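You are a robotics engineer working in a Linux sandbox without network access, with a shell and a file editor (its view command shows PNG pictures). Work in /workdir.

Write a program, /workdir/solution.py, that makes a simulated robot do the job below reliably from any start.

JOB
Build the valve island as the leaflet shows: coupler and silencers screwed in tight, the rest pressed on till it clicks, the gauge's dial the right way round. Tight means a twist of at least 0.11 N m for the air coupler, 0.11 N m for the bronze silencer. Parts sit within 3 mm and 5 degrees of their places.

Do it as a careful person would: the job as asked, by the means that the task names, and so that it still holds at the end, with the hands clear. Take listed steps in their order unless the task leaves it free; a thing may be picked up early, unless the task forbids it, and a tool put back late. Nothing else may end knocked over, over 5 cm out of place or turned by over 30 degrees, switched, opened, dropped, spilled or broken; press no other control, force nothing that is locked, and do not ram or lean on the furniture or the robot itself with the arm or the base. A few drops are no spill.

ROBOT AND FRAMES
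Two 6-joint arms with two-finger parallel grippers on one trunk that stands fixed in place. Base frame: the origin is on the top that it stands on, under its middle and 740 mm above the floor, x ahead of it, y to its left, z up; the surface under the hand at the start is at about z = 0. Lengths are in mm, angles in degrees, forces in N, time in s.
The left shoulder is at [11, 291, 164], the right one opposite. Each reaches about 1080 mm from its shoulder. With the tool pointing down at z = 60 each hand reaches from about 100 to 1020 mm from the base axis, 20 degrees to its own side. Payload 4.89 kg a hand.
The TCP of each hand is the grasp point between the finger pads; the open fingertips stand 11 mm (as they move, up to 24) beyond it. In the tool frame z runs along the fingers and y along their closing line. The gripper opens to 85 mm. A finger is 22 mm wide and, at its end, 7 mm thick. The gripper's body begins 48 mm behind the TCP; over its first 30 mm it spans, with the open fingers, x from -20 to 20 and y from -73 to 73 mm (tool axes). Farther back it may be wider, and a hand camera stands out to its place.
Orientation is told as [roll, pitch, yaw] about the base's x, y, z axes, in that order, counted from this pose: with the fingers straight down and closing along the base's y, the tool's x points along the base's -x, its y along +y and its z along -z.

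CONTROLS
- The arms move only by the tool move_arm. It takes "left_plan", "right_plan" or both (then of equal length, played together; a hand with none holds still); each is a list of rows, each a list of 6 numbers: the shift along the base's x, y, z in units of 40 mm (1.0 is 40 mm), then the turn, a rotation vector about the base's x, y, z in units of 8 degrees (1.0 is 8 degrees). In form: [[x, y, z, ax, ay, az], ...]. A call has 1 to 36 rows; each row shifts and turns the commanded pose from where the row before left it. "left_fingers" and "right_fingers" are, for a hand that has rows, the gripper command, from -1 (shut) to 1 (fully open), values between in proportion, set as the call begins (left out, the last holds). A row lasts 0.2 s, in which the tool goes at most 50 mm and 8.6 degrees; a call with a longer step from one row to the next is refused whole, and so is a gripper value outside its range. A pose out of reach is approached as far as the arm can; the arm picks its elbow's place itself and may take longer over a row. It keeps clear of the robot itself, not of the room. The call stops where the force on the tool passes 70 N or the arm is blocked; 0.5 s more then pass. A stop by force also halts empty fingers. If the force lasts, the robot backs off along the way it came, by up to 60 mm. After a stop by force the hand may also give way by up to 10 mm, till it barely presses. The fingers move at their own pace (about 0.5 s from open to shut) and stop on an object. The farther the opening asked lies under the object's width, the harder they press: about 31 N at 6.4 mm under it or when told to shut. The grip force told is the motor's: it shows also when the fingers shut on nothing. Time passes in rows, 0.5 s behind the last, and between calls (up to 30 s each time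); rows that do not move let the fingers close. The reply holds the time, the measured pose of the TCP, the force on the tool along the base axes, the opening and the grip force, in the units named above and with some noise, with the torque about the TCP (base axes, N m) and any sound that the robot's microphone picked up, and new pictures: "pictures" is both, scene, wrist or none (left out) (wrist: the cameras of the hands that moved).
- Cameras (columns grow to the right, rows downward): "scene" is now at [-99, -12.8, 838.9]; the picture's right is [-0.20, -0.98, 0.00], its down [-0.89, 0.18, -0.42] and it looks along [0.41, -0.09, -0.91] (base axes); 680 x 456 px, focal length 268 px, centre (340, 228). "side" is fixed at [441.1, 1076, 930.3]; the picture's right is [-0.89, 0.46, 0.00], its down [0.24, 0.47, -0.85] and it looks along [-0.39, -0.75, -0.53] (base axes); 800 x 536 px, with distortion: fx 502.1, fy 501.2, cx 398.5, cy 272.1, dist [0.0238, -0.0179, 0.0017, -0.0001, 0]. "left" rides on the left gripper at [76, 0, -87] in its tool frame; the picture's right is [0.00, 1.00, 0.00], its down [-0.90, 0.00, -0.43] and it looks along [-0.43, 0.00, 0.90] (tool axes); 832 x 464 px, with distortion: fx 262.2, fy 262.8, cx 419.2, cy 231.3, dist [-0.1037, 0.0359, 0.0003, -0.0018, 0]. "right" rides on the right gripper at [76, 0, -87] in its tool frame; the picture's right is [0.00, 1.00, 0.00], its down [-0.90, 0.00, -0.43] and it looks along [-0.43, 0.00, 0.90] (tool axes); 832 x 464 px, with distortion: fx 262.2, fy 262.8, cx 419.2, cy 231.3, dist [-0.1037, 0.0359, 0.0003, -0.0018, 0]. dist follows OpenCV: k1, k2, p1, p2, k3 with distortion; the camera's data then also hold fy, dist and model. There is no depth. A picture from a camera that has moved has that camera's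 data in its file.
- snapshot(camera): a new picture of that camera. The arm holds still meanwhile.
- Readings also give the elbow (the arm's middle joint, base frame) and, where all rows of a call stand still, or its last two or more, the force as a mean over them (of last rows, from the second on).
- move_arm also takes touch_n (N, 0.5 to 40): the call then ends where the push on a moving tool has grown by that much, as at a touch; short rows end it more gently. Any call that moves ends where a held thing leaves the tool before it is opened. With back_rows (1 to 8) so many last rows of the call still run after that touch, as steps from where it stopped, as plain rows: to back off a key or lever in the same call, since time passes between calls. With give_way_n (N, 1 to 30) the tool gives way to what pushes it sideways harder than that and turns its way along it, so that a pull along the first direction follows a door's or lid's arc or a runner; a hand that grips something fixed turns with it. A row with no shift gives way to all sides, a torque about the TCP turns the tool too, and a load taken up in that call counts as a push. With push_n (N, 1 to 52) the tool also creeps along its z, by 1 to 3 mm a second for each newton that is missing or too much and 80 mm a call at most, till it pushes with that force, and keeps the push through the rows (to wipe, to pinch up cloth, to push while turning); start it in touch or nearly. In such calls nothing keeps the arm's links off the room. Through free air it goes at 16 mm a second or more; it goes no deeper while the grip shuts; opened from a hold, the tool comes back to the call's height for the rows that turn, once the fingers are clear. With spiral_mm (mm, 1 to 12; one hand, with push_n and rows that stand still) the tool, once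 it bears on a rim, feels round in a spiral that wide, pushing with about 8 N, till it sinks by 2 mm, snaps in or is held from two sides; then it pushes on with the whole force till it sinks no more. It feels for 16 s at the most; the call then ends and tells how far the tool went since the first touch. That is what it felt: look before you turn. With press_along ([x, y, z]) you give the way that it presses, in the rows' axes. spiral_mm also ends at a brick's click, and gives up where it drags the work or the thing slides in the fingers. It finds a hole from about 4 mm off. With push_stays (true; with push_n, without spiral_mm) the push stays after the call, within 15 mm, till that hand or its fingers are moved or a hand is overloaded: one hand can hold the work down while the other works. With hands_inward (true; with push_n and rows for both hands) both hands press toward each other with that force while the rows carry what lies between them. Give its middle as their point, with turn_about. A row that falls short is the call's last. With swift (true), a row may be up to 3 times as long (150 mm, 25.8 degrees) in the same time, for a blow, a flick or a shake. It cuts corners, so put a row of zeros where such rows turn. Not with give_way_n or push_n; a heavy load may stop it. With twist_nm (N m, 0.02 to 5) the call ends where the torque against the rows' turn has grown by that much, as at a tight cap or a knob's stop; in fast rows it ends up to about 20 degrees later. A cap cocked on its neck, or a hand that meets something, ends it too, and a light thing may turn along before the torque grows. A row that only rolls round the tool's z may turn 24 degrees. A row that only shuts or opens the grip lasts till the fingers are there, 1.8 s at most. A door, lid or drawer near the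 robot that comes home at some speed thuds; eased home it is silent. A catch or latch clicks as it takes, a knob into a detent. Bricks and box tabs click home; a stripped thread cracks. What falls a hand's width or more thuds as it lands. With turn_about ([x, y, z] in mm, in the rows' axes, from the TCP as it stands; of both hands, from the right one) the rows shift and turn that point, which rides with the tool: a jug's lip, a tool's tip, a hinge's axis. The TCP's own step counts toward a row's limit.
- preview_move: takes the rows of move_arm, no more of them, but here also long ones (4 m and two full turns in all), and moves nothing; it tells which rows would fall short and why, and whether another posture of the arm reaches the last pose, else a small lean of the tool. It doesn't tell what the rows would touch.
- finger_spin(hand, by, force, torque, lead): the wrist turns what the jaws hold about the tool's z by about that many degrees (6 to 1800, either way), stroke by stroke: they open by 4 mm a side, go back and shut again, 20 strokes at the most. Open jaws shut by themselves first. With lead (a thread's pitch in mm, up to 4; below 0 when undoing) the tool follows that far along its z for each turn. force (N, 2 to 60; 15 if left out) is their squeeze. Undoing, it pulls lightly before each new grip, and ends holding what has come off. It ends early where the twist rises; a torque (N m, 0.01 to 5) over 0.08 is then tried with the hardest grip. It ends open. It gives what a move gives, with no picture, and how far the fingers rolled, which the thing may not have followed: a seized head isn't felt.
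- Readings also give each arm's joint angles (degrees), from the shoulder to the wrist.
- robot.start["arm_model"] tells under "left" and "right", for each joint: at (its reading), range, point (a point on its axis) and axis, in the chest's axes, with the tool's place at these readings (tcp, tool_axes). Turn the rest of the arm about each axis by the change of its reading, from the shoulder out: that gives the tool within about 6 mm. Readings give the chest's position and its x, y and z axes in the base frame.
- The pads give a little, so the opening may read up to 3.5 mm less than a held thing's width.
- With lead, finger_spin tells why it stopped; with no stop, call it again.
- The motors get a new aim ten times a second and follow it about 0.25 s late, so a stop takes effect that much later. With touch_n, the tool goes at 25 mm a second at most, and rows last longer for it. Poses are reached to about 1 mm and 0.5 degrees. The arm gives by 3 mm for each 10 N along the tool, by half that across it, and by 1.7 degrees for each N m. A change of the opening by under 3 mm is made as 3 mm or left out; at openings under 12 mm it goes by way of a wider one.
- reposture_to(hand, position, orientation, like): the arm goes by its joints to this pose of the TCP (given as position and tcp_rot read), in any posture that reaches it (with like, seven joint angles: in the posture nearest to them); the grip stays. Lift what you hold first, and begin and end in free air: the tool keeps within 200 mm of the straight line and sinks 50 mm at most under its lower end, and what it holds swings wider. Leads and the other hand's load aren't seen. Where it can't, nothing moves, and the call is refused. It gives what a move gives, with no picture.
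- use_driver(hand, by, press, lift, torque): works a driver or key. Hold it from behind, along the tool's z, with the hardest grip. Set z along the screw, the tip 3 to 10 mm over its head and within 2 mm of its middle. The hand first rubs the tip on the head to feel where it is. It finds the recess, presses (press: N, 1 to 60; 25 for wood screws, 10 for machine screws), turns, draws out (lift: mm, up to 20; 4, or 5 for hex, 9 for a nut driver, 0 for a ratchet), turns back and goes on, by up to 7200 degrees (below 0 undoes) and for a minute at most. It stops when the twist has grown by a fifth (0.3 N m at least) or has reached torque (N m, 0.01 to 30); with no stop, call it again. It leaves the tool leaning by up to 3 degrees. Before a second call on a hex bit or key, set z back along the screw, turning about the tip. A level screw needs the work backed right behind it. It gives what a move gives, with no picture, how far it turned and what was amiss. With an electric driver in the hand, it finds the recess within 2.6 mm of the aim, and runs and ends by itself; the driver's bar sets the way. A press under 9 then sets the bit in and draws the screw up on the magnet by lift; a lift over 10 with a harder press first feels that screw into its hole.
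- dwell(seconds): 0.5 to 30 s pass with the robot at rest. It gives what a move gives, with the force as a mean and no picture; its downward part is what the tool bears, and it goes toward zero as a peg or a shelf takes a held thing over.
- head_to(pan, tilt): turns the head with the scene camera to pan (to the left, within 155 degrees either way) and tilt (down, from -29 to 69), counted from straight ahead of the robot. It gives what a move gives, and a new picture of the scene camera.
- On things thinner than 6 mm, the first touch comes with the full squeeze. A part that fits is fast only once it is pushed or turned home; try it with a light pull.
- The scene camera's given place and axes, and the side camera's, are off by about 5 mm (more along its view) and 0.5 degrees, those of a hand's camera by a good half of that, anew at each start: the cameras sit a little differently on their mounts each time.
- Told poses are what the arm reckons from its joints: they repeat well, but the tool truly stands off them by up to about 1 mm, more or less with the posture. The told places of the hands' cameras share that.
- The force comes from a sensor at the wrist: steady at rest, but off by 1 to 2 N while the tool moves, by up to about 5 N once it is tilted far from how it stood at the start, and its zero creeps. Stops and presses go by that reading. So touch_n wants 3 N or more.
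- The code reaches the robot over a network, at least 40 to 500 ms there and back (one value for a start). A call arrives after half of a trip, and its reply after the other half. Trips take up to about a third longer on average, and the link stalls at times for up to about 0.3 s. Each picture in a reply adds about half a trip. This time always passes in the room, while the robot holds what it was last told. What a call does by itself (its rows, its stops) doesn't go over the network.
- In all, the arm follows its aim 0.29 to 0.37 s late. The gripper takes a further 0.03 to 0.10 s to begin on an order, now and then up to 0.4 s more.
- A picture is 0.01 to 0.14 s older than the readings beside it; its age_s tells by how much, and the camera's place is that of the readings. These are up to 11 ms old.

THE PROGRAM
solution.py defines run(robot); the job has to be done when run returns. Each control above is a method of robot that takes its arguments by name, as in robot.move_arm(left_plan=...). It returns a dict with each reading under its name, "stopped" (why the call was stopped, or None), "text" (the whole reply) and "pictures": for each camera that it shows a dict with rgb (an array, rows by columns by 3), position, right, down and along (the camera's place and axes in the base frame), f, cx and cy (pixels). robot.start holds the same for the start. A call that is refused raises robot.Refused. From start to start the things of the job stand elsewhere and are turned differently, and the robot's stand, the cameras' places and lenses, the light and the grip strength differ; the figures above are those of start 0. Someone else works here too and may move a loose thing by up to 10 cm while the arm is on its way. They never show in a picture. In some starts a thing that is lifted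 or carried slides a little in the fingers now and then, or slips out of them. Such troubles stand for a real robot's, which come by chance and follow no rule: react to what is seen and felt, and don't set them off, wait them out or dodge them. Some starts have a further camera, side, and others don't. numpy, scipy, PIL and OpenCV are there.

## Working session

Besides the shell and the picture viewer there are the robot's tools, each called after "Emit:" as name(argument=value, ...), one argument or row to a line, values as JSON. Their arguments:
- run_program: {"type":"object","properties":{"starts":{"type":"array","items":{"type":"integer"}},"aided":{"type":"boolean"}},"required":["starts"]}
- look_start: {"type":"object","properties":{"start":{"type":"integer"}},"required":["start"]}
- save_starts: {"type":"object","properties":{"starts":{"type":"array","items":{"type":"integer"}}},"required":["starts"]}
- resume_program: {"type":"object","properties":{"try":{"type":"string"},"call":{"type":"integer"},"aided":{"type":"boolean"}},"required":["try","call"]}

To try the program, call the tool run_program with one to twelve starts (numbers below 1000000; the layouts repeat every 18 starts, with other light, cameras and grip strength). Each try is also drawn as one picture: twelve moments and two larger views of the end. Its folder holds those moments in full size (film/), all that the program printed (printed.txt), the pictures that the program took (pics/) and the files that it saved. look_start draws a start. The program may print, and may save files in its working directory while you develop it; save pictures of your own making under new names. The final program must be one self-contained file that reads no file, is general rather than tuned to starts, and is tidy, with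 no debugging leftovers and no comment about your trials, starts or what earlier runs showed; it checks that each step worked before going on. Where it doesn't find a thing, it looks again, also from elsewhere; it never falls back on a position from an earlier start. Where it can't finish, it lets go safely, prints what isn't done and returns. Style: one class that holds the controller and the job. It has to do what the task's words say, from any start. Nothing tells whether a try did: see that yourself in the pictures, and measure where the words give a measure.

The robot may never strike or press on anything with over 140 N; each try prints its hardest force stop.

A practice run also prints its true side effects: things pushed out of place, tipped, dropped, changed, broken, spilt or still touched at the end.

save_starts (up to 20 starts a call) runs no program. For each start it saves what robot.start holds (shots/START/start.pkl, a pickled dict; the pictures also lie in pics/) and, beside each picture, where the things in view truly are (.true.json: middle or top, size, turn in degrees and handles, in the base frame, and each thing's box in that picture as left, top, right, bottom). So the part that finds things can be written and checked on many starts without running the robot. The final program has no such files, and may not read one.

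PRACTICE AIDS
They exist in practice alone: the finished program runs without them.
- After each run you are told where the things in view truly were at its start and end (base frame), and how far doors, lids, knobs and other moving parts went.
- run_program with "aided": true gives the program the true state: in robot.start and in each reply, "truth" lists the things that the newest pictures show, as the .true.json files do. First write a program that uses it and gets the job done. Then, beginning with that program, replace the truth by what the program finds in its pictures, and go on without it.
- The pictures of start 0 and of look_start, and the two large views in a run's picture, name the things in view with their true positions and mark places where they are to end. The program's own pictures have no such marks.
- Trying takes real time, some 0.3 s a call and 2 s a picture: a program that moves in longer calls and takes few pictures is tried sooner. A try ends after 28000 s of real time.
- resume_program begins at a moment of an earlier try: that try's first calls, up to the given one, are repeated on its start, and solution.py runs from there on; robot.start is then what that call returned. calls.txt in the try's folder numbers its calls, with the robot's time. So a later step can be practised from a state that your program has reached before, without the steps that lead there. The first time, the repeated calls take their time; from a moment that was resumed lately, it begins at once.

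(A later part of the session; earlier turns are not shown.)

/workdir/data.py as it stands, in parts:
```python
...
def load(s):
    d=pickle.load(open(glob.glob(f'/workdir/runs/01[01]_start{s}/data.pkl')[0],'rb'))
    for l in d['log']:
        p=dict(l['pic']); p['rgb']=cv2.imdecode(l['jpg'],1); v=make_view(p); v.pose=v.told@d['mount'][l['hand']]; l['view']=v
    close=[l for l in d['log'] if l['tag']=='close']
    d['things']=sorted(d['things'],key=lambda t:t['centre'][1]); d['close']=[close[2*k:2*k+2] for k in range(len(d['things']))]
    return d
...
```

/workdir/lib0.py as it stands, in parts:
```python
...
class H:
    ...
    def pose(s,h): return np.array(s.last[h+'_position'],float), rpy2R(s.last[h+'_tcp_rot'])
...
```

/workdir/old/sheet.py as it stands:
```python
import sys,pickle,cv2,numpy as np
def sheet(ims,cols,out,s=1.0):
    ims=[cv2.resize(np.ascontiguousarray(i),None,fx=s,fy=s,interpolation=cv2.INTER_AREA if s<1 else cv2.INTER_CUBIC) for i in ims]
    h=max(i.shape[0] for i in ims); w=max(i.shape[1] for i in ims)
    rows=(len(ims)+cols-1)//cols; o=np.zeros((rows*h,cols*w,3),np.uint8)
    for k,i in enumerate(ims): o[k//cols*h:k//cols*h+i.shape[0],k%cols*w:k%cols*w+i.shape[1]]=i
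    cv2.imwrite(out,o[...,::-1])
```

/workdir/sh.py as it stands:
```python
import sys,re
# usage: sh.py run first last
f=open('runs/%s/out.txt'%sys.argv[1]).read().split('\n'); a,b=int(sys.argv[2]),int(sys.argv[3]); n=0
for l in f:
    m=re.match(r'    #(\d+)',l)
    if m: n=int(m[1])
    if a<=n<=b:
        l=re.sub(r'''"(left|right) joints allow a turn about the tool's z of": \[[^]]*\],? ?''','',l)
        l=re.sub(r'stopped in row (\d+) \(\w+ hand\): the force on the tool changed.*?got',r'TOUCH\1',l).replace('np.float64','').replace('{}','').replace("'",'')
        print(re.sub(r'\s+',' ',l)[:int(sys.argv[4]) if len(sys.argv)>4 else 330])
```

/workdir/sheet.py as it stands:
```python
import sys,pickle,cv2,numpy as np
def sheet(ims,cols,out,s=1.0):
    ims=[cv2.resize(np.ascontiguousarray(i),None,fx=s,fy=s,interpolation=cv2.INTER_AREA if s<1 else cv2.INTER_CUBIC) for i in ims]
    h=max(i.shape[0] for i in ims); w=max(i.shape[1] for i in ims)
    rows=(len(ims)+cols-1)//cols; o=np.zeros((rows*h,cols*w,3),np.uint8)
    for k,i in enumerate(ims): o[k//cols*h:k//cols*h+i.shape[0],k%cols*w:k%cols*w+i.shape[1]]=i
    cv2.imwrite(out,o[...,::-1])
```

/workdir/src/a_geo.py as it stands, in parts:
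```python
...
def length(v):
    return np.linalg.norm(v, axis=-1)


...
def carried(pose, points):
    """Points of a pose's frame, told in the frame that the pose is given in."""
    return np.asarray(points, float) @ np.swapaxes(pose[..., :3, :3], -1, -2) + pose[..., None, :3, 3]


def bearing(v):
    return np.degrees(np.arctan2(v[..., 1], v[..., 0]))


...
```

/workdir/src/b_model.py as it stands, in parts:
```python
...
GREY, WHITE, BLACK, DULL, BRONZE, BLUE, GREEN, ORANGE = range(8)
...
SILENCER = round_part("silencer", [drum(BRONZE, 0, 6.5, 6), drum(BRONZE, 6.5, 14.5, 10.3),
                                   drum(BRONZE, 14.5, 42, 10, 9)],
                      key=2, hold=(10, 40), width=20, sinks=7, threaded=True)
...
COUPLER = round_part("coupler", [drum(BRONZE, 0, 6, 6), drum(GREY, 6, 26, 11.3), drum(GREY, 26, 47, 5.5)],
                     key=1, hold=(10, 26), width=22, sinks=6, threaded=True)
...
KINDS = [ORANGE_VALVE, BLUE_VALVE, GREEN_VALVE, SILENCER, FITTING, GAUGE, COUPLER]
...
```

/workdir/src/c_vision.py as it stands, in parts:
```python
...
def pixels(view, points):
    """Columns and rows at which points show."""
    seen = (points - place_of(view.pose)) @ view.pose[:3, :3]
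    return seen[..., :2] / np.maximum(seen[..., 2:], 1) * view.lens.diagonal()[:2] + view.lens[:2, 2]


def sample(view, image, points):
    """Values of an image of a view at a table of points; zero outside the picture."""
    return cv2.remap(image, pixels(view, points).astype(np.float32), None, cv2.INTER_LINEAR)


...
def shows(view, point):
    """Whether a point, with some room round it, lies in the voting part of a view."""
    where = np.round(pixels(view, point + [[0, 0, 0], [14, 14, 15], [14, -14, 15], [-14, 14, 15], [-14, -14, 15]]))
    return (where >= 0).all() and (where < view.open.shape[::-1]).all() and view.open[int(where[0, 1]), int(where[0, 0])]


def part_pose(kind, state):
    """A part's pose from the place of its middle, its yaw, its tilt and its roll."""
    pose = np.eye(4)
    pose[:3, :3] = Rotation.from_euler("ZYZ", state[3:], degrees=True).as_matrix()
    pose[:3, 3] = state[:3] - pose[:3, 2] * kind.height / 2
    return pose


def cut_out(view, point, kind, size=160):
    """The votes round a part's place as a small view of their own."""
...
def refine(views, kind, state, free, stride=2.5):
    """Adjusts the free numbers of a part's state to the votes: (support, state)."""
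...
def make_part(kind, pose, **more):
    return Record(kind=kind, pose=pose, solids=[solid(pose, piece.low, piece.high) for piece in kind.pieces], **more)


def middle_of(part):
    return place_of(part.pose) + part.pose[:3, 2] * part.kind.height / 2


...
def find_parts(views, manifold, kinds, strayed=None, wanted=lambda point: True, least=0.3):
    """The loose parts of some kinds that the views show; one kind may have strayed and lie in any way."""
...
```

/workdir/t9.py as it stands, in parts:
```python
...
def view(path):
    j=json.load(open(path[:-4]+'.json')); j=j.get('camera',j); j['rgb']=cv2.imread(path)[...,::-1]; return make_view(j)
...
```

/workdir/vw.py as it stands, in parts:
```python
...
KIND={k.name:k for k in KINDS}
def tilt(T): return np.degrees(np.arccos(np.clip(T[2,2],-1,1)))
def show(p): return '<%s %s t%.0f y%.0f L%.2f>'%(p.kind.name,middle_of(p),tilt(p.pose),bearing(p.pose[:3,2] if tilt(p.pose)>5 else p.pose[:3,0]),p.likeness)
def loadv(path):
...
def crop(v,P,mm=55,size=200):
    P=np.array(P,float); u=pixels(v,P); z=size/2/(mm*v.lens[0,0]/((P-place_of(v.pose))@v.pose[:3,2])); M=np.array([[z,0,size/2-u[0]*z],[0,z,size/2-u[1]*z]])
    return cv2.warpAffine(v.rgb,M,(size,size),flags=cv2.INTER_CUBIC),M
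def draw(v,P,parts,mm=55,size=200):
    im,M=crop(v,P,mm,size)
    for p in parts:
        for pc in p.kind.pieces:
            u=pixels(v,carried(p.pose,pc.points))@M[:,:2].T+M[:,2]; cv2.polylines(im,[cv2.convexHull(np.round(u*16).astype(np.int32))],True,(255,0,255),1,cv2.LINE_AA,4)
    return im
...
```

View /workdir/runs/016_start6/film.png

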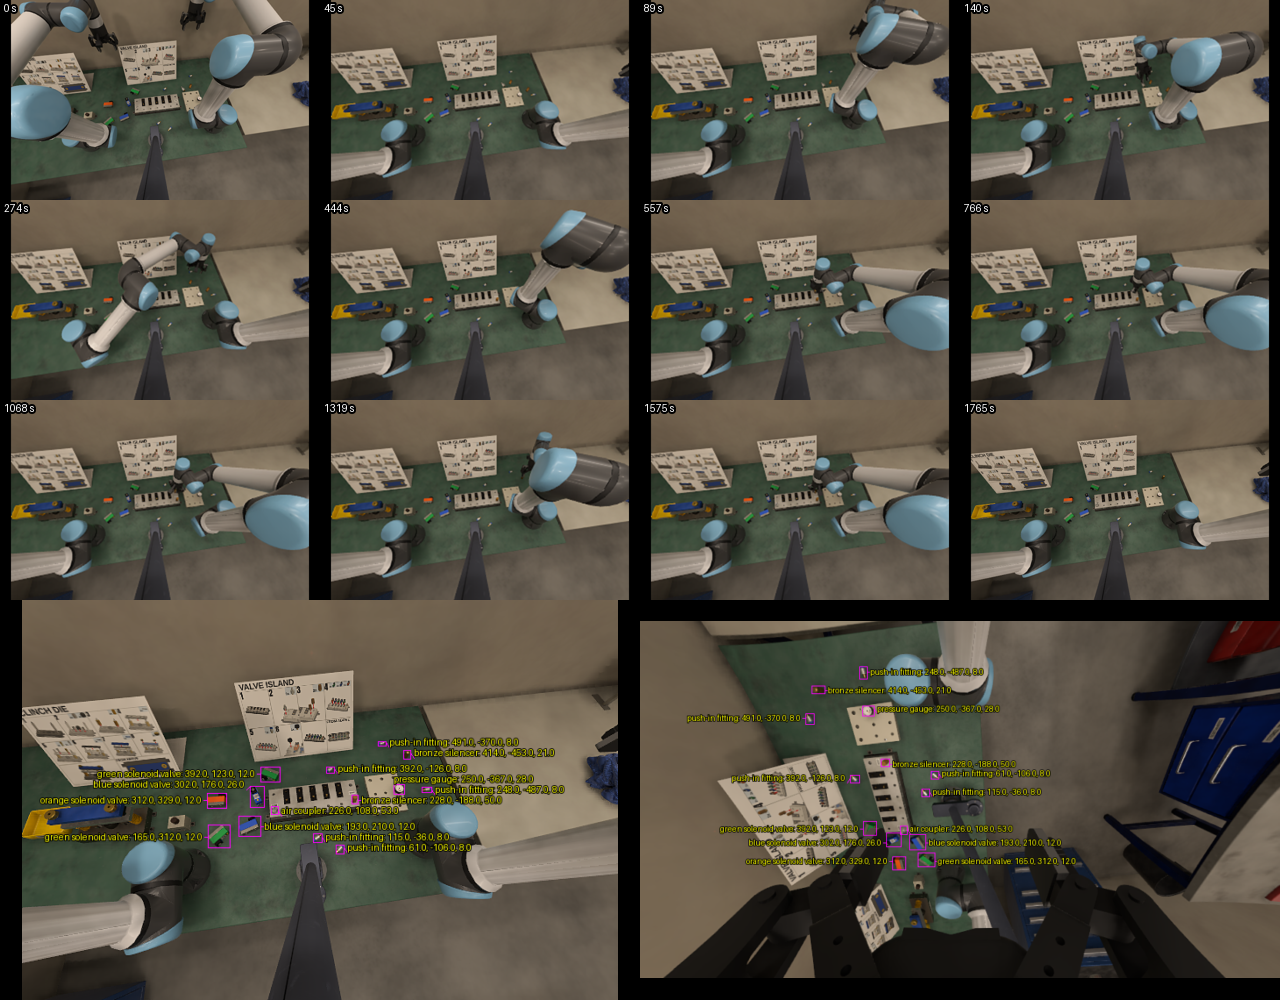

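```bash
cd /workdir; python sh.py 012_start0 177 184 330 | head -12; python sh.py 012_start0 110 116 330 | head -8; for s in 012_start11 016_start11; do grep -E "spiral_mm': 4|fing " runs/$s/out.txt | head -7 | sed 's/"[a-z]* joints allow[^]]*\]//' | tr -s ' ' | cut -c1-240; done; grep -n "spiral" runs/012_start0/calls.txt | head -3 | cut -c1-300
```

```text
 #177 573 move r n1 d[0.1 0.3 0.4] -> p[ 344.2 -238.7 122. ] r[ 0.1 -0.2 150. ] F[ 0.9 -0.2 -0.4] g19.2 
 #178 574 move r n1 d[-0.1 0.3 -0.6] -> p[ 344.2 -238.8 122. ] r[ 0.1 -0.2 150. ] F[ 0.7 -0.3 -0.2] g19.2 
 #179 576 move r n1 d[-0.1 0.4 -0.6] -> p[ 343.9 -237.7 120.8] r[ -0.5 0.1 150. ] F[ 0.6 0. -0.2] g19.2 
 #180 579 move r n2 d[ 0.2 -0.7 -40.4] {touch_n: 5} -> p[ 344.1 -238.3 80.3] r[ 0. 0.3 150. ] F[0.3 0.5 0. ] g19.2 
 #181 581 move r n7 d[ 0. -0.1 -16.9] {touch_n: 4} -> p[ 343.8 -237.8 71.7] r[ 0.1 -0.2 150. ] F[0.3 1.2 1.2] g19.2 TOUCH6 {stopped in row 6 (right hand): "the force on the tool changed by as much as was asked; the commanded pose now lies on the rows line, as far along as the tool got"}
 #182 651 fing r n1 d[0 0 0] {by: 1800, lead: 1.5, torque: 0.2} -> p[ 343.9 -237.8 68. ] r[0. 0.8 9.4] F[0.3 0.4 0.3] g28.9 the twist at the wrist rose to the torque asked for {fingers rolled: 1085.0, strokes: 8}
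 #183 653 move r n2 d[0. 0. 0.] {right_fingers: (-0.29)} -> p[ 343.9 -237.8 68. ] r[0. 0.8 9.4] F[0.3 0.6 0.3] g28.9 
 #184 654 move r n3 d[ 0. 0. 55.] -> p[ 344. -237.8 122.5] r[0. 0.8 9.4] F[ 0.7 -0.2 -0.3] g29.1 
654 fit = True (cpu 0.1, #184)
654 do_step = True (cpu 2.1, #184)
654 > do_step orange valve [ 20. 100. 36.]
654 choose = <orange valve [469.9 284.4 12. ] t90 y21 L0.68> (cpu 0.0, #184)
 #110 269 move l n10 d[106.1 118.5 30.9] -> p[275.9 57.1 122.5] r[ 0.1 0.2 -14.9] F[-0.2 -0.2 -0.7] g21.3 
 #111 270 move l n1 d[ 0. 1. -0.4] -> p[276.3 58.1 122.6] r[ -0.4 -0.3 -14.9] F[ 0.4 0.1 -0.3] g21.3 
 #112 271 move l n1 d[-0.4 -0. -0.5] -> p[275.5 58.2 121.4] r[ 0.2 0.4 -14.9] F[0.5 0.1 0. ] g21.3 
 #113 273 move l n1 d[ 0.4 -0.1 0.7] -> p[276.5 57.9 122.4] r[ 0.3 -0.2 -14.9] F[ 0.2 0.5 -0.5] g21.3 
 #114 276 move l n2 d[ -0.6 0.2 -41.3] {touch_n: 5} -> p[275.4 58.3 81.9] r[ -0.2 -0.2 -14.9] F[ 0.1 -0.4 -0.1] g21.3 
 #115 278 move l n8 d[ 0.5 -0.2 -17.8] {touch_n: 4} -> p[276. 58.3 70.1] r[ -0.1 -0.1 -14.9] F[ 1.1 -0.3 0.7] g21.3 TOUCH7 {stopped in row 7 (left hand): "the force on the tool changed by as much as was asked; the commanded pose now lies on the rows line, as far along as the tool got"}
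 #116 350 fing l n1 d[0 0 0] {by: 1800, lead: 1.5, torque: 0.2} -> p[276.3 58.8 65.4] r[ -0.2 -0.2 -135.6] F[ 0.6 0. -0.1] g32.5 the twist at the wrist rose to the torque asked for {fingers rolled: 1021.0, strokes: 8}
 #111 234 move l n3 d[0. 0. 0.] {'push_n': 8, 'spiral_mm': 4, 'press_along': [0, 0, -1]} -> p[ 226.1 -291.6 70.7] r[ 0.4 0.2 165.6] F[-0.2 0.4 0.4] g21.2 stopped in row 3 (left hand): it sank and bears again, or is held from two sides; the 
 #112 293 fing l n1 d[0 0 0] {'by': 1800, 'lead': 1.5, 'torque': 0.2} -> p[ 225.9 -291.6 66.9] r[ 0.1 0.4 145.5] F[ 0.5 -0.4 -0.7] g31.9 {'fingers rolled': 920.0, 'strokes': 6}
 #113 316 fing l n1 d[0 0 0] {'by': 1800, 'lead': 1.5, 'torque': 0.2} -> p[ 226.1 -291.8 66.4] r[ 0.2 0. -136.8] F[ 0. -0.7 -0.9] g32.3 the twist at the wrist rose to the torque asked for {'fingers rolled': 131.0, 'strokes': 3}
 #159 402 move r n3 d[0. 0. 0.] {'push_n': 8, 'spiral_mm': 4, 'press_along': [0, 0, -1]} -> p[ 227.8 -588.1 72.1] r[-0.5 -0.2 44.7] F[ 0.8 -0.6 0.5] g19.1 stopped in row 3 (right hand): it sank and bears again, or is held from two sides; th
 #160 471 fing r n1 d[0 0 0] {'by': 1800, 'lead': 1.5, 'torque': 0.2} -> p[ 227.7 -588.8 68.1] r[ 0.6 -0.3 -90.6] F[-0.4 -0.2 0.3] g28.8 the twist at the wrist rose to the torque asked for {'fingers rolled': 1081.0, 'strokes': 8}
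 #205 550 move r n3 d[0. 0. 0.] {'push_n': 8, 'spiral_mm': 4, 'press_along': [0, 0, -1]} -> p[ 294.1 -588.1 71.6] r[ 0.5 -0.4 -59.8] F[ 1.1 -0.4 1. ] g19.5 stopped in row 3 (right hand): it sank and bears again, or is held from two sides; t
 #206 611 fing r n1 d[0 0 0] {'by': 1800, 'lead': 1.5, 'torque': 0.2} -> p[ 293.9 -587.6 67.8] r[ 0.4 0.3 139.7] F[-0.6 0.2 0.2] g29.2 {'fingers rolled': 1060.0, 'strokes': 7}
 #99 223 move l n3 d[0. 0. 0.] {'push_n': 8, 'spiral_mm': 4} -> p[ 226.5 -291.7 69.4] r[-0.3 -0.2 14.8] F[ 0.5 -1.5 -0.2] g21.2 row 3 (left hand): SANK {'the left tool went since the first touch': [0.0, 0.2, -0.1]}
 #100 292 fing l n1 d[0 0 0] {'by': 1560, 'lead': 1.5, 'torque': 0.2} -> p[ 226.2 -291.9 65.2] r[ 0.3 0.1 -108.9] F[ 0.6 -0.7 -0.2] g32.3 the twist at the wrist rose to the torque asked for {'fingers rolled': 1077.0, 'strokes': 8}
 #128 359 move r n3 d[0. 0. 0.] {'push_n': 8, 'spiral_mm': 4} -> p[ 228.2 -587.7 71.7] r[ -0.2 -0.3 -105.1] F[-1.5 -0.3 0.8] g19.5 row 3 (right hand): SANK {'the right tool went since the first touch': [0.1, 0.1, 0.2]}
 #129 420 fing r n1 d[0 0 0] {'by': 1560, 'lead': 1.5, 'torque': 0.2} -> p[ 228.3 -588.2 68.2] r[ 0.1 0. 124.3] F[-0.6 -0.4 1. ] g28.8 {'fingers rolled': 1030.0, 'strokes': 7}
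 #130 441 fing r n1 d[0 0 0] {'by': 530.0, 'lead': 1.5, 'torque': 0.2} -> p[ 228.1 -587.7 68.1] r[ -0.4 -0.5 -51.8] F[-0.5 -0.3 0.8] g28.8 the twist at the wrist rose to the torque asked for {'fingers rolled': 45.0, 'strokes': 2}
 #170 538 move r n3 d[0. 0. 0.] {'push_n': 8, 'spiral_mm': 4} -> p[ 293.4 -587.3 72.4] r[ 0. 0. 44.6] F[-3.5 0.4 8.2] g21.2 {'the right tool went since the first touch': [-0.7, 0.7, -0.1]}
 #193 596 move r n3 d[0. 0. 0.] {'push_n': 8, 'spiral_mm': 4} -> p[ 293.5 -588.2 73.5] r[ 0.5 0. -150.2] F[-0.8 -3.2 8.2] g21.6 {'the right tool went since the first touch': [-0.3, 0.2, -0.2]}
```

```bash
cd /workdir; cat > t13.py <<'E'
from vw import *
import sys
ims=[]
for a in sys.argv[1:]:
    run,n,name=a.split(':'); d=loadv('runs/%s/views_%04d.pkl'%(run,int(n)))
    for nm,P,l in d['found']:
        if name in nm:
            p=make_part(KIND[nm],P,likeness=l); t=min(d['views'][0]['truth'],key=lambda t:length(np.array(t['centre'])-middle_of(p)))
            print(a,show(p),t['centre'],t.get('tilt'),t.get('yaw'))
            for v in d['vs'][:2]: ims+=[crop(v,middle_of(p),36,150)[0],draw(v,middle_of(p),[p],36,150)]
sheet(ims,8,'v/a.png')
E
grep -E "^[0-9]+ inspect" runs/016_start1/out.txt | cut -c1-200 | sed -n 3,14p; python t13.py 016_start6:95:sil 016_start6:126:sil 016_start6:139:sil 016_start6:109:sil
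```

```text
294 inspect = <silencer [ 364.9 -350.8    9.7] t104 y175 L0.86> <silencer [ 407.1 -283.4   10. ] t90 y90 L0.89> (cpu 1.1, #90)
324 inspect = <silencer [ 363.9 -350.8    8.2] t100 y174 L0.76> <silencer [ 489.7 -322.8   10. ] t90 y-90 L0.78> (cpu 0.9, #103)
342 inspect = <silencer [ 362.5 -349.7    9.8] t75 y175 L0.90> <silencer [ 519.  -344.5   10. ] t90 y-79 L0.91> (cpu 0.7, #112)
356 inspect = <silencer [ 364.6 -349.9   10. ] t90 y140 L0.85> (cpu 0.5, #116)
384 inspect = <silencer [ 328.9 -441.3   10. ] t90 y-51 L0.88> <gauge [ 201.6 -425.5   18.5] t0 y66 L1.00> (cpu 0.4, #129)
416 inspect = <silencer [ 328.5 -439.    10. ] t90 y0 L0.86> <gauge [ 201.7 -425.2   18.5] t0 y66 L1.00> (cpu 0.4, #142)
447 inspect = <silencer [ 328.8 -441.5   21. ] t0 y0 L0.83> <gauge [ 202.  -425.6   18.5] t0 y66 L1.00> (cpu 0.4, #155)
583 inspect = <silencer [ 517.7 -343.5   10. ] t90 y127 L0.79> (cpu 0.4, #171)
615 inspect = <silencer [ 530.  -321.5   21. ] t0 y0 L0.79> (cpu 0.4, #184)
668 inspect = <fitting [430.7 -79.8   8. ] t90 y18 L0.81> <fitting [ 439.4 -145.2    8. ] t90 y-14 L0.79> (cpu 0.6, #202)
677 inspect = <silencer [ 524.1 -316.9   21. ] t0 y0 L0.81> (cpu 0.4, #206)
731 inspect = <fitting [ 438.9 -145.6    8. ] t90 y-37 L0.79> <fitting [430.1 -80.1   8. ] t90 y0 L0.83> (cpu 0.8, #225)
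016_start6:95:sil <silencer [ 300.8 -459.7   10. ] t90 y133 L0.76> [300.0, -460.0, 10.0] 91 -136.0
016_start6:95:sil <silencer [ 389.  -338.8   10. ] t90 y149 L0.85> [389.0, -339.0, 10.0] 91 -121.0
016_start6:126:sil <silencer [ 299.6 -459.    10. ] t90 y-44 L0.77> [300.0, -460.0, 10.0] 91 -136.0
016_start6:139:sil <silencer [ 401.2 -451.9   21. ] t0 y0 L0.80> [401.0, -451.0, 21.0] 180 171.0
016_start6:109:sil <silencer [ 400.9 -331.5   21. ] t0 y0 L0.86> [400.0, -331.0, 21.0] 0 12.0
```

View /workdir/v/a.png

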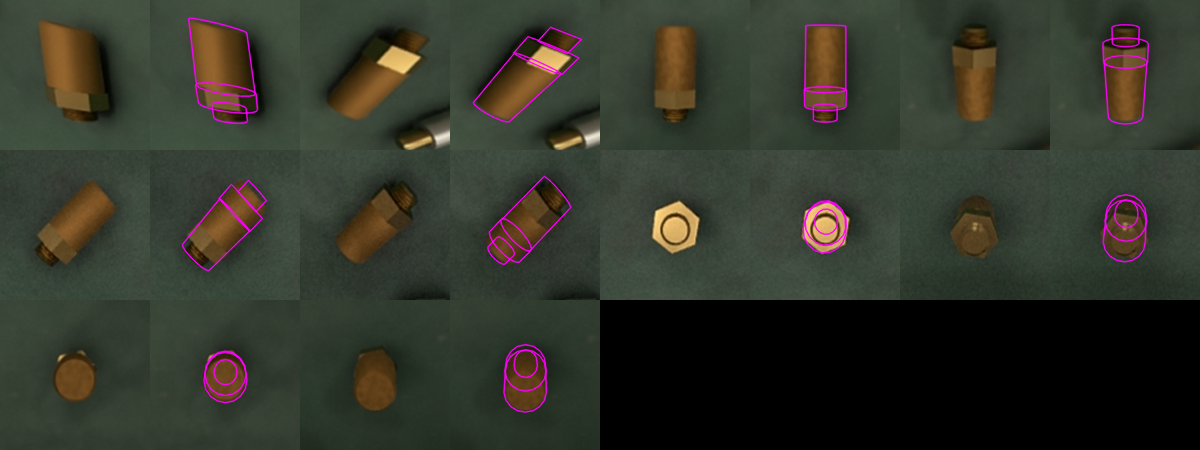

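```bash
cd /workdir; cat > mkset.py <<'E'
# collects two-view close looks with truth into one cache (cropped data are not needed; paths only)
from vw import *
S=[]
for f in sorted(glob.glob('runs/01[5-9]*/views_*.pkl')+glob.glob('runs/0[2-9]*/views_*.pkl')):
    d=pickle.load(open(f,'rb'))
    if not d['close'] or len(d['views'])<2 or not d['views'][0]['truth']: continue
    for t in d['views'][0]['truth']:
        c=np.array(t['centre'],float)
        if all(length(c-v['pose'][:3,3])<300 for v in d['views']) and any(u['name']==t['name'] and length(u['centre']-c)<1.5 for u in d['views'][1]['truth']): S.append((f,t))
seen=set(); out=[]
for f,t in S:
    key=(f[:17],t['name'],tuple(np.round(np.array(t['centre'])/8)))
    if sum(k==key for k,_,_ in out)<3: out.append((key,f,t))
pickle.dump([(f,t) for _,f,t in out],open('set.pkl','wb'))
import collections; print(collections.Counter((t['name'],round(t.get('tilt',0)/30)*30) for _,f,t in out))
E
python mkset.py
cat > t14.py <<'E'
from vw import *
import sys
name=sys.argv[1]; S=[(f,t) for f,t in pickle.load(open('set.pkl','rb')) if name in t['name']]
k=[k for k in KINDS if all(w in S[0][1]['name'] for w in k.name.split())][0]
ims=[];n=0;E=[]
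for i,(f,t) in enumerate(S):
    d=loadv(f); c=np.array(t['centre'],float)
    if not all(shows(v,c) for v in d['vs']) or d['M'][2,3]>99: continue
    if any(length(P[:3,3]-c)<30 for nm,P in d['fitted']): continue
    P=[p for p in find_parts(d['vs'],d['M'],[q for q in KINDS if q is not COUPLER or k is COUPLER],None,lambda o:length(o-c)<60,0.42) if p.kind is k and length(middle_of(p)-c)<15]; n+=1
    if P:
        p=P[0]; e=(bearing(p.pose[:3,2])+90-t['yaw']+180)%360-180 if 20<t['tilt']<160 else 0; E.append([*middle_of(p)-c,e if abs(e)<30 else 0])
    if not P or abs(e)>12 or abs(tilt(p.pose)-t['tilt'])>12:
        print(i,f[5:],c,t['tilt'],P and (show(p),round(e)))
        for v in d['vs'][:2]:
            im=draw(v,c,P,36,120); cv2.putText(im,str(i),(3,14),0,0.5,(255,255,0),1); ims.append(im)
print(n,np.mean(E,0),np.std(E,0))
if ims: sheet(ims[:60],12,'v/%s.png'%name[:3])
E
(python t14.py silencer > o1.txt & python t14.py coupler > o2.txt; wait); cat o1.txt o2.txt
```

```text
Counter({('push-in fitting', 90): 182, ('bronze silencer', 90): 95, ('green solenoid valve', 90): 54, ('air coupler', 90): 49, ('blue solenoid valve', 90): 43, ('orange solenoid valve', 90): 39, ('pressure gauge', 0): 36, ('leaflet', 0): 33, ('bronze silencer', 0): 32, ('bronze silencer', 180): 32, ('burnt punch', 0): 27, ('pressure gauge', 60): 19, ('push-in fitting', 0): 17, ('blue solenoid valve', 0): 12, ('push-in fitting', 120): 9, ('orange solenoid valve', 0): 9, ('die spring', 0): 7, ('pressure gauge', 90): 6, ('air coupler', 0): 6, ('pressure gauge', 180): 3, ('orange solenoid valve', 150): 3, ('push-in fitting', 60): 3, ('bronze silencer', 60): 3, ('thumb nut', 0): 1})
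1 015_start0/views_0068.pkl [ 416. -442.   10.] 91 ('<silencer [ 413.  -441.9   10. ] t90 y-11 L0.85>', 179)
6 015_start0/views_0216.pkl [ 330. -361.   30.] 91 ('<silencer [ 330.1 -361.5   29.8] t90 y156 L0.87>', 179)
7 015_start0/views_0220.pkl [ 330. -361.   30.] 91 ('<silencer [ 330.1 -361.3   29.8] t90 y156 L0.89>', 179)
15 015_start10/views_0208.pkl [ 271. -287.   10.] 91 ('<silencer [ 270.7 -286.3   10. ] t90 y170 L0.91>', 176)
33 015_start2/views_0167.pkl [ 402. -346.   10.] 91 ('<silencer [ 403.4 -344.4   10. ] t90 y-131 L0.81>', -180)
36 015_start2/views_0179.pkl [ 402. -346.   10.] 91 ('<silencer [ 403.4 -344.6   10. ] t90 y-132 L0.83>', 179)
60 015_start5/views_0076.pkl [ 369. -356.   10.] 91 ('<silencer [ 368.  -355.7   10. ] t90 y8 L0.83>', 177)
71 015_start6/views_0214.pkl [ 344. -174.   13.] 75 ('<silencer [ 344.1 -174.3   13.4] t78 y-170 L0.91>', 157)
72 015_start6/views_0218.pkl [ 344. -174.   13.] 75 ('<silencer [ 344.1 -174.9   14.3] t70 y-168 L0.92>', 159)
73 015_start6/views_0222.pkl [ 344. -174.   13.] 75 ('<silencer [ 341.  -173.9   10. ] t90 y6 L0.88>', -27)
81 015_start8/views_0205.pkl [ 539. -332.   10.] 91 ('<silencer [ 538.5 -330.8   10. ] t90 y153 L0.91>', -180)
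84 015_start9/views_0116.pkl [ 399. -284.   10.] 91 ('<silencer [ 397.9 -280.4   10. ] t90 y-96 L0.86>', 179)
85 015_start9/views_0129.pkl [ 452. -402.   10.] 91 ('<silencer [ 450.9 -402.5   10. ] t90 y46 L0.81>', 178)
87 015_start9/views_0142.pkl [ 555. -404.   10.] 91 ('<silencer [ 555.4 -403.7   10. ] t90 y-12 L0.88>', -179)
94 016_start1/views_0090.pkl [ 367. -350.   10.] 91 ('<silencer [ 364.9 -350.8    9.7] t104 y175 L0.86>', 4)
95 016_start1/views_0103.pkl [ 489. -320.   10.] 91 ('<silencer [ 489.7 -322.8   10. ] t90 y119 L0.78>', 178)
96 016_start1/views_0112.pkl [ 520. -344.   10.] 91 ('<silencer [ 519.  -344.5   10. ] t90 y133 L0.91>', 178)
102 016_start1/views_0184.pkl [ 531. -321.   21.] 180 ('<silencer [ 530.  -321.5   21. ] t0 y0 L0.79>', 0)
104 016_start1/views_0206.pkl [ 525. -316.   21.] 180 ('<silencer [ 524.1 -316.9   21. ] t0 y0 L0.81>', 0)
106 016_start1/views_0229.pkl [ 524. -317.   21.] 180 ('<silencer [ 524.  -317.1   21. ] t0 y0 L0.70>', 0)
108 016_start1/views_0274.pkl [ 522. -314.   21.] 180 ('<silencer [ 520.8 -314.    21. ] t0 y0 L0.77>', 0)
109 016_start1/views_0296.pkl [ 521. -313.   21.] 180 ('<silencer [ 520.5 -313.5   21. ] t0 y0 L0.80>', 0)
110 016_start1/views_0318.pkl [ 522. -312.   21.] 180 ('<silencer [ 521.5 -313.1   21. ] t0 y0 L0.76>', 0)
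111 016_start1/views_0384.pkl [ 526. -308.   21.] 180 ('<silencer [ 525.2 -308.8   21. ] t0 y0 L0.68>', 0)
112 016_start1/views_0406.pkl [ 526. -308.   21.] 180 ('<silencer [ 525.6 -308.7   21. ] t0 y0 L0.68>', 0)
113 016_start1/views_0428.pkl [ 526. -308.   21.] 180 ('<silencer [ 525.9 -308.2   21. ] t0 y0 L0.69>', 0)
114 016_start1/views_0561.pkl [ 526. -299.   21.] 180 ('<silencer [ 525.4 -299.6   21. ] t0 y0 L0.78>', 0)
115 016_start1/views_0606.pkl [ 525. -298.   21.] 180 ('<silencer [ 525.1 -298.6   21. ] t0 y0 L0.72>', 0)
116 016_start1/views_0628.pkl [ 524. -299.   21.] 180 ('<silencer [ 522.7 -299.8   21. ] t0 y0 L0.80>', 0)
117 016_start1/views_0672.pkl [ 523. -296.   21.] 180 ('<silencer [ 522.7 -296.5   21. ] t0 y0 L0.72>', 0)
125 016_start11/views_0149.pkl [ 377. -885.   10.] 91 ('<silencer [ 374.3 -885.4   10. ] t90 y27 L0.77>', -180)
126 016_start11/views_0162.pkl [ 201. -890.   21.] 180 ('<silencer [ 200.4 -889.6   21. ] t0 y0 L0.77>', 0)
128 016_start11/views_0184.pkl [ 200. -889.   21.] 180 ('<silencer [ 200.4 -888.8   21. ] t0 y0 L0.76>', 0)
130 016_start11/views_0207.pkl [ 199. -889.   21.] 180 ('<silencer [ 198.8 -889.8   21. ] t0 y0 L0.78>', 0)
132 016_start11/views_0259.pkl [ 234. -859.   10.] 91 ('<silencer [ 234.  -858.8   10. ] t90 y-169 L0.88>', -180)
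134 016_start11/views_0320.pkl [ 205. -880.   21.] 180 ('<silencer [ 204.9 -880.5   21. ] t0 y0 L0.77>', 0)
135 016_start11/views_0342.pkl [ 205. -881.   21.] 180 ('<silencer [ 204.  -881.1   21. ] t0 y0 L0.79>', 0)
136 016_start11/views_0365.pkl [ 210. -882.   21.] 180 ('<silencer [ 210.  -881.3   21. ] t0 y0 L0.74>', 0)
137 016_start11/views_0590.pkl [ 210. -888.   21.] 180 ('<silencer [ 209.3 -887.7   21. ] t0 y0 L0.80>', 0)
138 016_start11/views_0612.pkl [ 210. -888.   21.] 180 ('<silencer [ 209.  -888.3   21. ] t0 y0 L0.78>', 0)
148 016_start6/views_0139.pkl [ 401. -451.   21.] 180 ('<silencer [ 401.2 -451.9   21. ] t0 y0 L0.80>', 0)
150 016_start6/views_0161.pkl [ 401. -451.   21.] 180 ('<silencer [ 402.  -451.7   21. ] t0 y0 L0.79>', 0)
152 016_start6/views_0183.pkl [ 402. -452.   21.] 180 ('<silencer [ 402.8 -451.8   21. ] t0 y0 L0.80>', 0)
154 016_start6/views_0296.pkl [ 404. -453.   21.] 180 ('<silencer [ 404.6 -453.3   21. ] t0 y0 L0.79>', 0)
155 016_start6/views_0318.pkl [ 405. -453.   21.] 180 ('<silencer [ 405.3 -452.9   21. ] t0 y0 L0.83>', 0)
156 016_start6/views_0340.pkl [ 406. -453.   21.] 180 ('<silencer [ 406.3 -453.2   21. ] t0 y0 L0.80>', 0)
157 016_start6/views_0362.pkl [ 407. -453.   21.] 180 ('<silencer [ 407.2 -453.4   21. ] t0 y0 L0.80>', 0)
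158 016_start6/views_0473.pkl [ 415. -447.   21.] 180 ('<silencer [ 416.  -447.4   21. ] t0 y0 L0.71>', 0)
159 016_start6/views_0495.pkl [ 415. -447.   21.] 180 ('<silencer [ 415.1 -447.4   21. ] t0 y0 L0.80>', 0)
160 016_start6/views_0517.pkl [ 413. -450.   21.] 180 ('<silencer [ 413.4 -450.5   21. ] t0 y0 L0.79>', 0)
161 016_start6/views_0627.pkl [ 413. -453.   21.] 180 ('<silencer [ 413.5 -453.3   21. ] t0 y0 L0.81>', 0)
86 [-0.2 -0.1 -0.1 -0.2] [0.9 0.8 0.5 3. ]
15 015_start2/views_0209.pkl [397.  44.  11.] 90 ('<coupler [397.6  43.6  11. ] t90 y-53 L0.79>', -180)
20 015_start3/views_0238.pkl [ 396. -149.   11.] 99 ('<coupler [ 396.2 -148.    13.4] t104 y11 L0.78>', 15)
25 015_start4/views_0249.pkl [309. -22.  47.] 90 []
26 015_start5/views_0076.pkl [ 326. -175.   11.] 90 ('<coupler [ 326.1 -174.1   11. ] t90 y2 L0.67>', 179)
29 015_start5/views_0221.pkl [ 130. -123.   11.] 90 ('<coupler [ 131.2 -123.8   11. ] t90 y3 L0.72>', 180)
30 015_start5/views_0231.pkl [ 130. -124.   11.] 90 ('<coupler [ 131.1 -125.1   11. ] t90 y3 L0.77>', -180)
39 015_start8/views_0235.pkl [135. -65.  11.] 90 ('<coupler [135.7 -65.6  11. ] t90 y-77 L0.78>', -180)
47 016_start11/views_0076.pkl [ 371. -702.   11.] 90 ('<coupler [ 371.1 -701.2   11. ] t90 y69 L0.81>', -180)
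49 016_start5/views_0063.pkl [ 326. -175.   11.] 90 ('<coupler [ 326.9 -174.8   11. ] t90 y4 L0.87>', -179)
50 016_start5/views_0077.pkl [ 127. -119.   11.] 90 ('<coupler [ 127.  -119.4   11. ] t90 y-118 L0.77>', 180)
51 016_start5/views_0086.pkl [ 128. -119.   11.] 90 ('<coupler [ 127.7 -119.9   11. ] t90 y-119 L0.82>', 179)
52 016_start5/views_0090.pkl [ 128. -119.   11.] 90 ('<coupler [ 127.2 -119.4   11. ] t90 y-118 L0.77>', 180)
29 [ 0.3  0.1 -0.   0.5] [0.7 0.6 0.5 2.8]
```

```bash
cd /workdir; cat > mkcut.py <<'E'
from vw import *
import sys
out=[]; cache={}
S=pickle.load(open('set.pkl','rb'))
for f,t in S:
    ks=[k for k in KINDS if all(w in t['name'] for w in k.name.split())]
    if not ks or ks[0].name not in sys.argv[2:]: continue
    k=ks[0]
    if f not in cache: cache={f:loadv(f)}
    d=cache[f]; c=np.array(t['centre'],float)
    if not all(shows(v,c) for v in d['vs']) or any(length(P[:3,3]-c)<30 for nm,P in d['fitted']): continue
    vs=[]
    for v in d['vs']:
        u=np.round(pixels(v,c)).astype(int); r=80; M=np.array([[1.,0,r-u[0]],[0,1,r-u[1]]]); w=lambda a:cv2.warpAffine(a,M,(2*r,2*r),flags=cv2.INTER_NEAREST)
        vs.append(dict(pose=v.pose,lens=np.vstack([M,[0,0,1]])@v.lens,rgb=w(v.rgb),votes=np.array([w(a) for a in v.votes]),heeded=np.array([w(a.view(np.uint8))>0 for a in v.heeded]),open=w(v.open.view(np.uint8))>0,light=w(v.light),redness=w(v.redness)))
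    out.append(dict(f=f,kind=k.name,t=t,vs=vs,M=d['M']))
pickle.dump(out,open(sys.argv[1],'wb')); print(len(out))
E
(python mkcut.py sil.pkl silencer coupler & python mkcut.py fit.pkl fitting; wait)
cat > t15.py <<'E'
from vw import *
import sys
D=[d for d in pickle.load(open(sys.argv[1],'rb')) if d['kind']==sys.argv[2] and 80<d['t']['tilt']<100]
k=KIND[sys.argv[2]]; R=[]; ims=[]
for d in D:
    t=d['t']; c=np.array(t['centre'],float); vs=[Record(**v) for v in d['vs']]; cuts=[cut_out(v,c,k) for v in vs]
    a=refine(cuts,k,np.array([*c,t['yaw']-90,90,180]),(0,1,3)); b=refine(cuts,k,np.array([*c,t['yaw']+90,90,180]),(0,1,3))
    R.append((a[0]-b[0])/a[0]); d['r']=R[-1]; d['a']=a[1]; d['cuts']=cuts
print(len(R),np.round(100*np.sort(R)).astype(int))
for d in sorted(D,key=lambda d:d['r'])[:8]:
    for v in d['vs']:
        v=Record(**v); c=np.array(d['t']['centre'],float); im,M=crop(v,c,32,140)
        ims+=[draw(v,c,[make_part(k,part_pose(k,d['a']))],32,140),np.stack([np.uint8(127+127*cv2.warpAffine(v.votes[col],M,(140,140))) for col in (BRONZE,GREY,GREY)],-1)]
sheet(ims,8,'v/%s.png'%sys.argv[2][:3])
E
python t15.py sil.pkl silencer; python t15.py sil.pkl coupler; python t15.py fit.pkl fitting; python -c "
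import cv2,numpy as np
cv2.imwrite('v/a.png',np.vstack([cv2.imread('v/sil.png'),cv2.imread('v/cou.png')]))"
```

```text
68
115
38 [-9 -9 -9 -8 -7 -7 -6 -4  3  3  4  4  5  5  5  5  6  6  6  6  7  7  8  8  8  8  8  8  9  9  9  9  9  9  9  9  9 10]
23 [-236 -233 -228 -227 -202 -198 -194 -116 -109  -79   46   59   62   66   66   67   68   68   70   70   71   74  100]
53 [-12533  -6879  -2520   -855   -836   -831   -755   -746   -656   -629   -614   -610   -561   -464   -434   -118    -91    -55    -25     -4     -2     -2      1      7     11     13     19     22
     24     26     32     69     75     77     79     81     82     85     85     86     86     88     90     94     94     94     97    107    108    341   1263   1321  40147]
```

View /workdir/v/a.png

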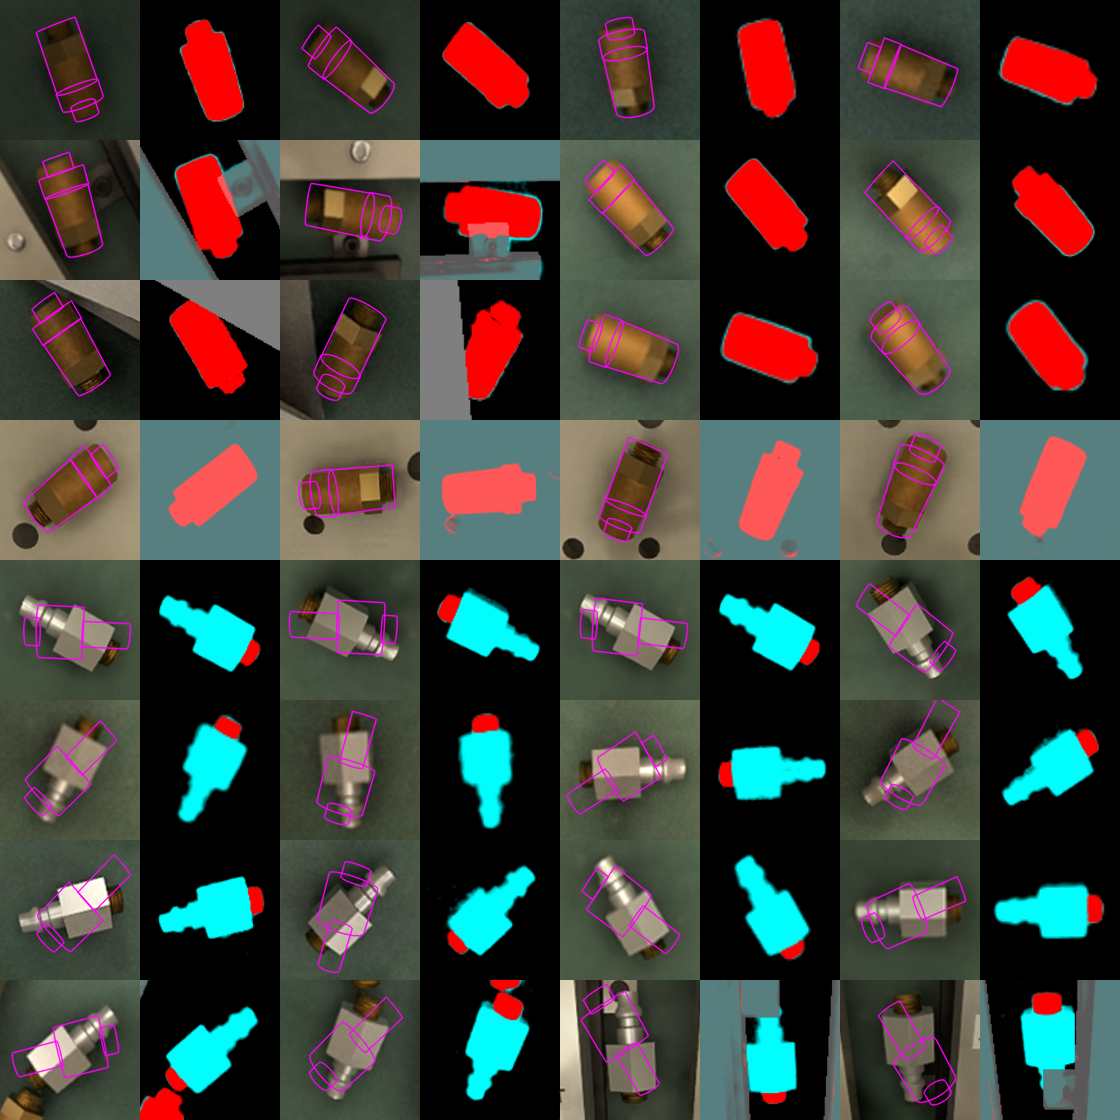

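```bash
cd /workdir; cat > t16.py <<'E'
from vw import *
import sys
k=SILENCER; D=[d for d in pickle.load(open('sil.pkl','rb')) if d['kind']=='silencer']
out={0:[],180:[],90:[]}
ang=np.linspace(0,2*np.pi,24)[:,None]; rr=np.linspace(0,8,9)[None]
disc=np.stack([rr*np.cos(ang),rr*np.sin(ang),42+0*rr*ang],-1)
for d in D:
    t=d['t']; c=np.array(t['centre'],float); vs=[Record(**v) for v in d['vs']]; cuts=[cut_out(v,c,k) for v in vs]
    if t['tilt'] in (0,180):
        P=part_pose(k,refine(cuts,k,np.array([*c,0,0,0]),(0,1))[1]); pts=carried(P,disc)
        out[t['tilt']].append([100*f(sample(v,im,pts)) for v in vs for f,im in ((np.median,v.redness),(np.std,v.light))])
    elif 80<t['tilt']<100:
        P=part_pose(k,max((refine(cuts,k,np.array([*c,t['yaw']+q,90,180]),(0,1,3)) for q in (90,-90)),key=lambda f:f[0])[1])
        def band(z):
            y,zz=np.meshgrid(np.linspace(-5,5,7),z+np.linspace(-2.5,2.5,5)); return carried(P,np.stack([np.sqrt(95-y*y),y,zz],-1))
        out[90].append([100*np.mean([np.median(sample(v,v.redness,band(z))) for v in vs]) for z in (10.5,31.5)])
for q in out: print(q); print(np.array(out[q]).round().astype(int).T)
E
python t16.py
```

```text
0
[[55 58 58 58 55 56 56 58 56 55 58 56 56]
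 [ 7  5  6  7  7  8  7  9  5  6  8  8  6]
 [59 59 57 57 56 59 57 61 57 56 59 55 58]
 [ 5  6  6  6  6 11  8  6  6  9  5  5  4]]
180
[[40 43 41 39 43 43 40 41 41 39 40 41 41 41 36 43 40 39 38 41 44 37 44 44 43 40 40 44 42 42 40 43]
 [14 20 12 14 21 21 13 15 13 12 13 22 13 12 17 23 23 13 17 20 26 26 22 23 17 24 19 22 11 22 19 19]
 [44 46 39 43 45 46 41 41 41 43 42 48 42 39 35 40 44 42 36 39 41 44 42 41 43 42 40 42 40 42 41 42]
 [16 20 21 17 18 20 20 17 18 17 17 17 17 17 26 25 20 19 22 25 26 11 30 26 21 30 27 25 20 13 26 26]]
90
[[47 46 45 45 42 44 45 40 46 46 45 45 43 41 45 41 43 43 47 46 40 43 47 42 43 40 44 47 47 38 35 43 44 45 41 46 42 38]
 [58 58 58 58 55 55 56 57 56 57 56 58 57 56 59 58 57 55 57 57 57 58 58 57 56 58 56 58 58 56 56 55 53 56 54 58 55 54]]
```

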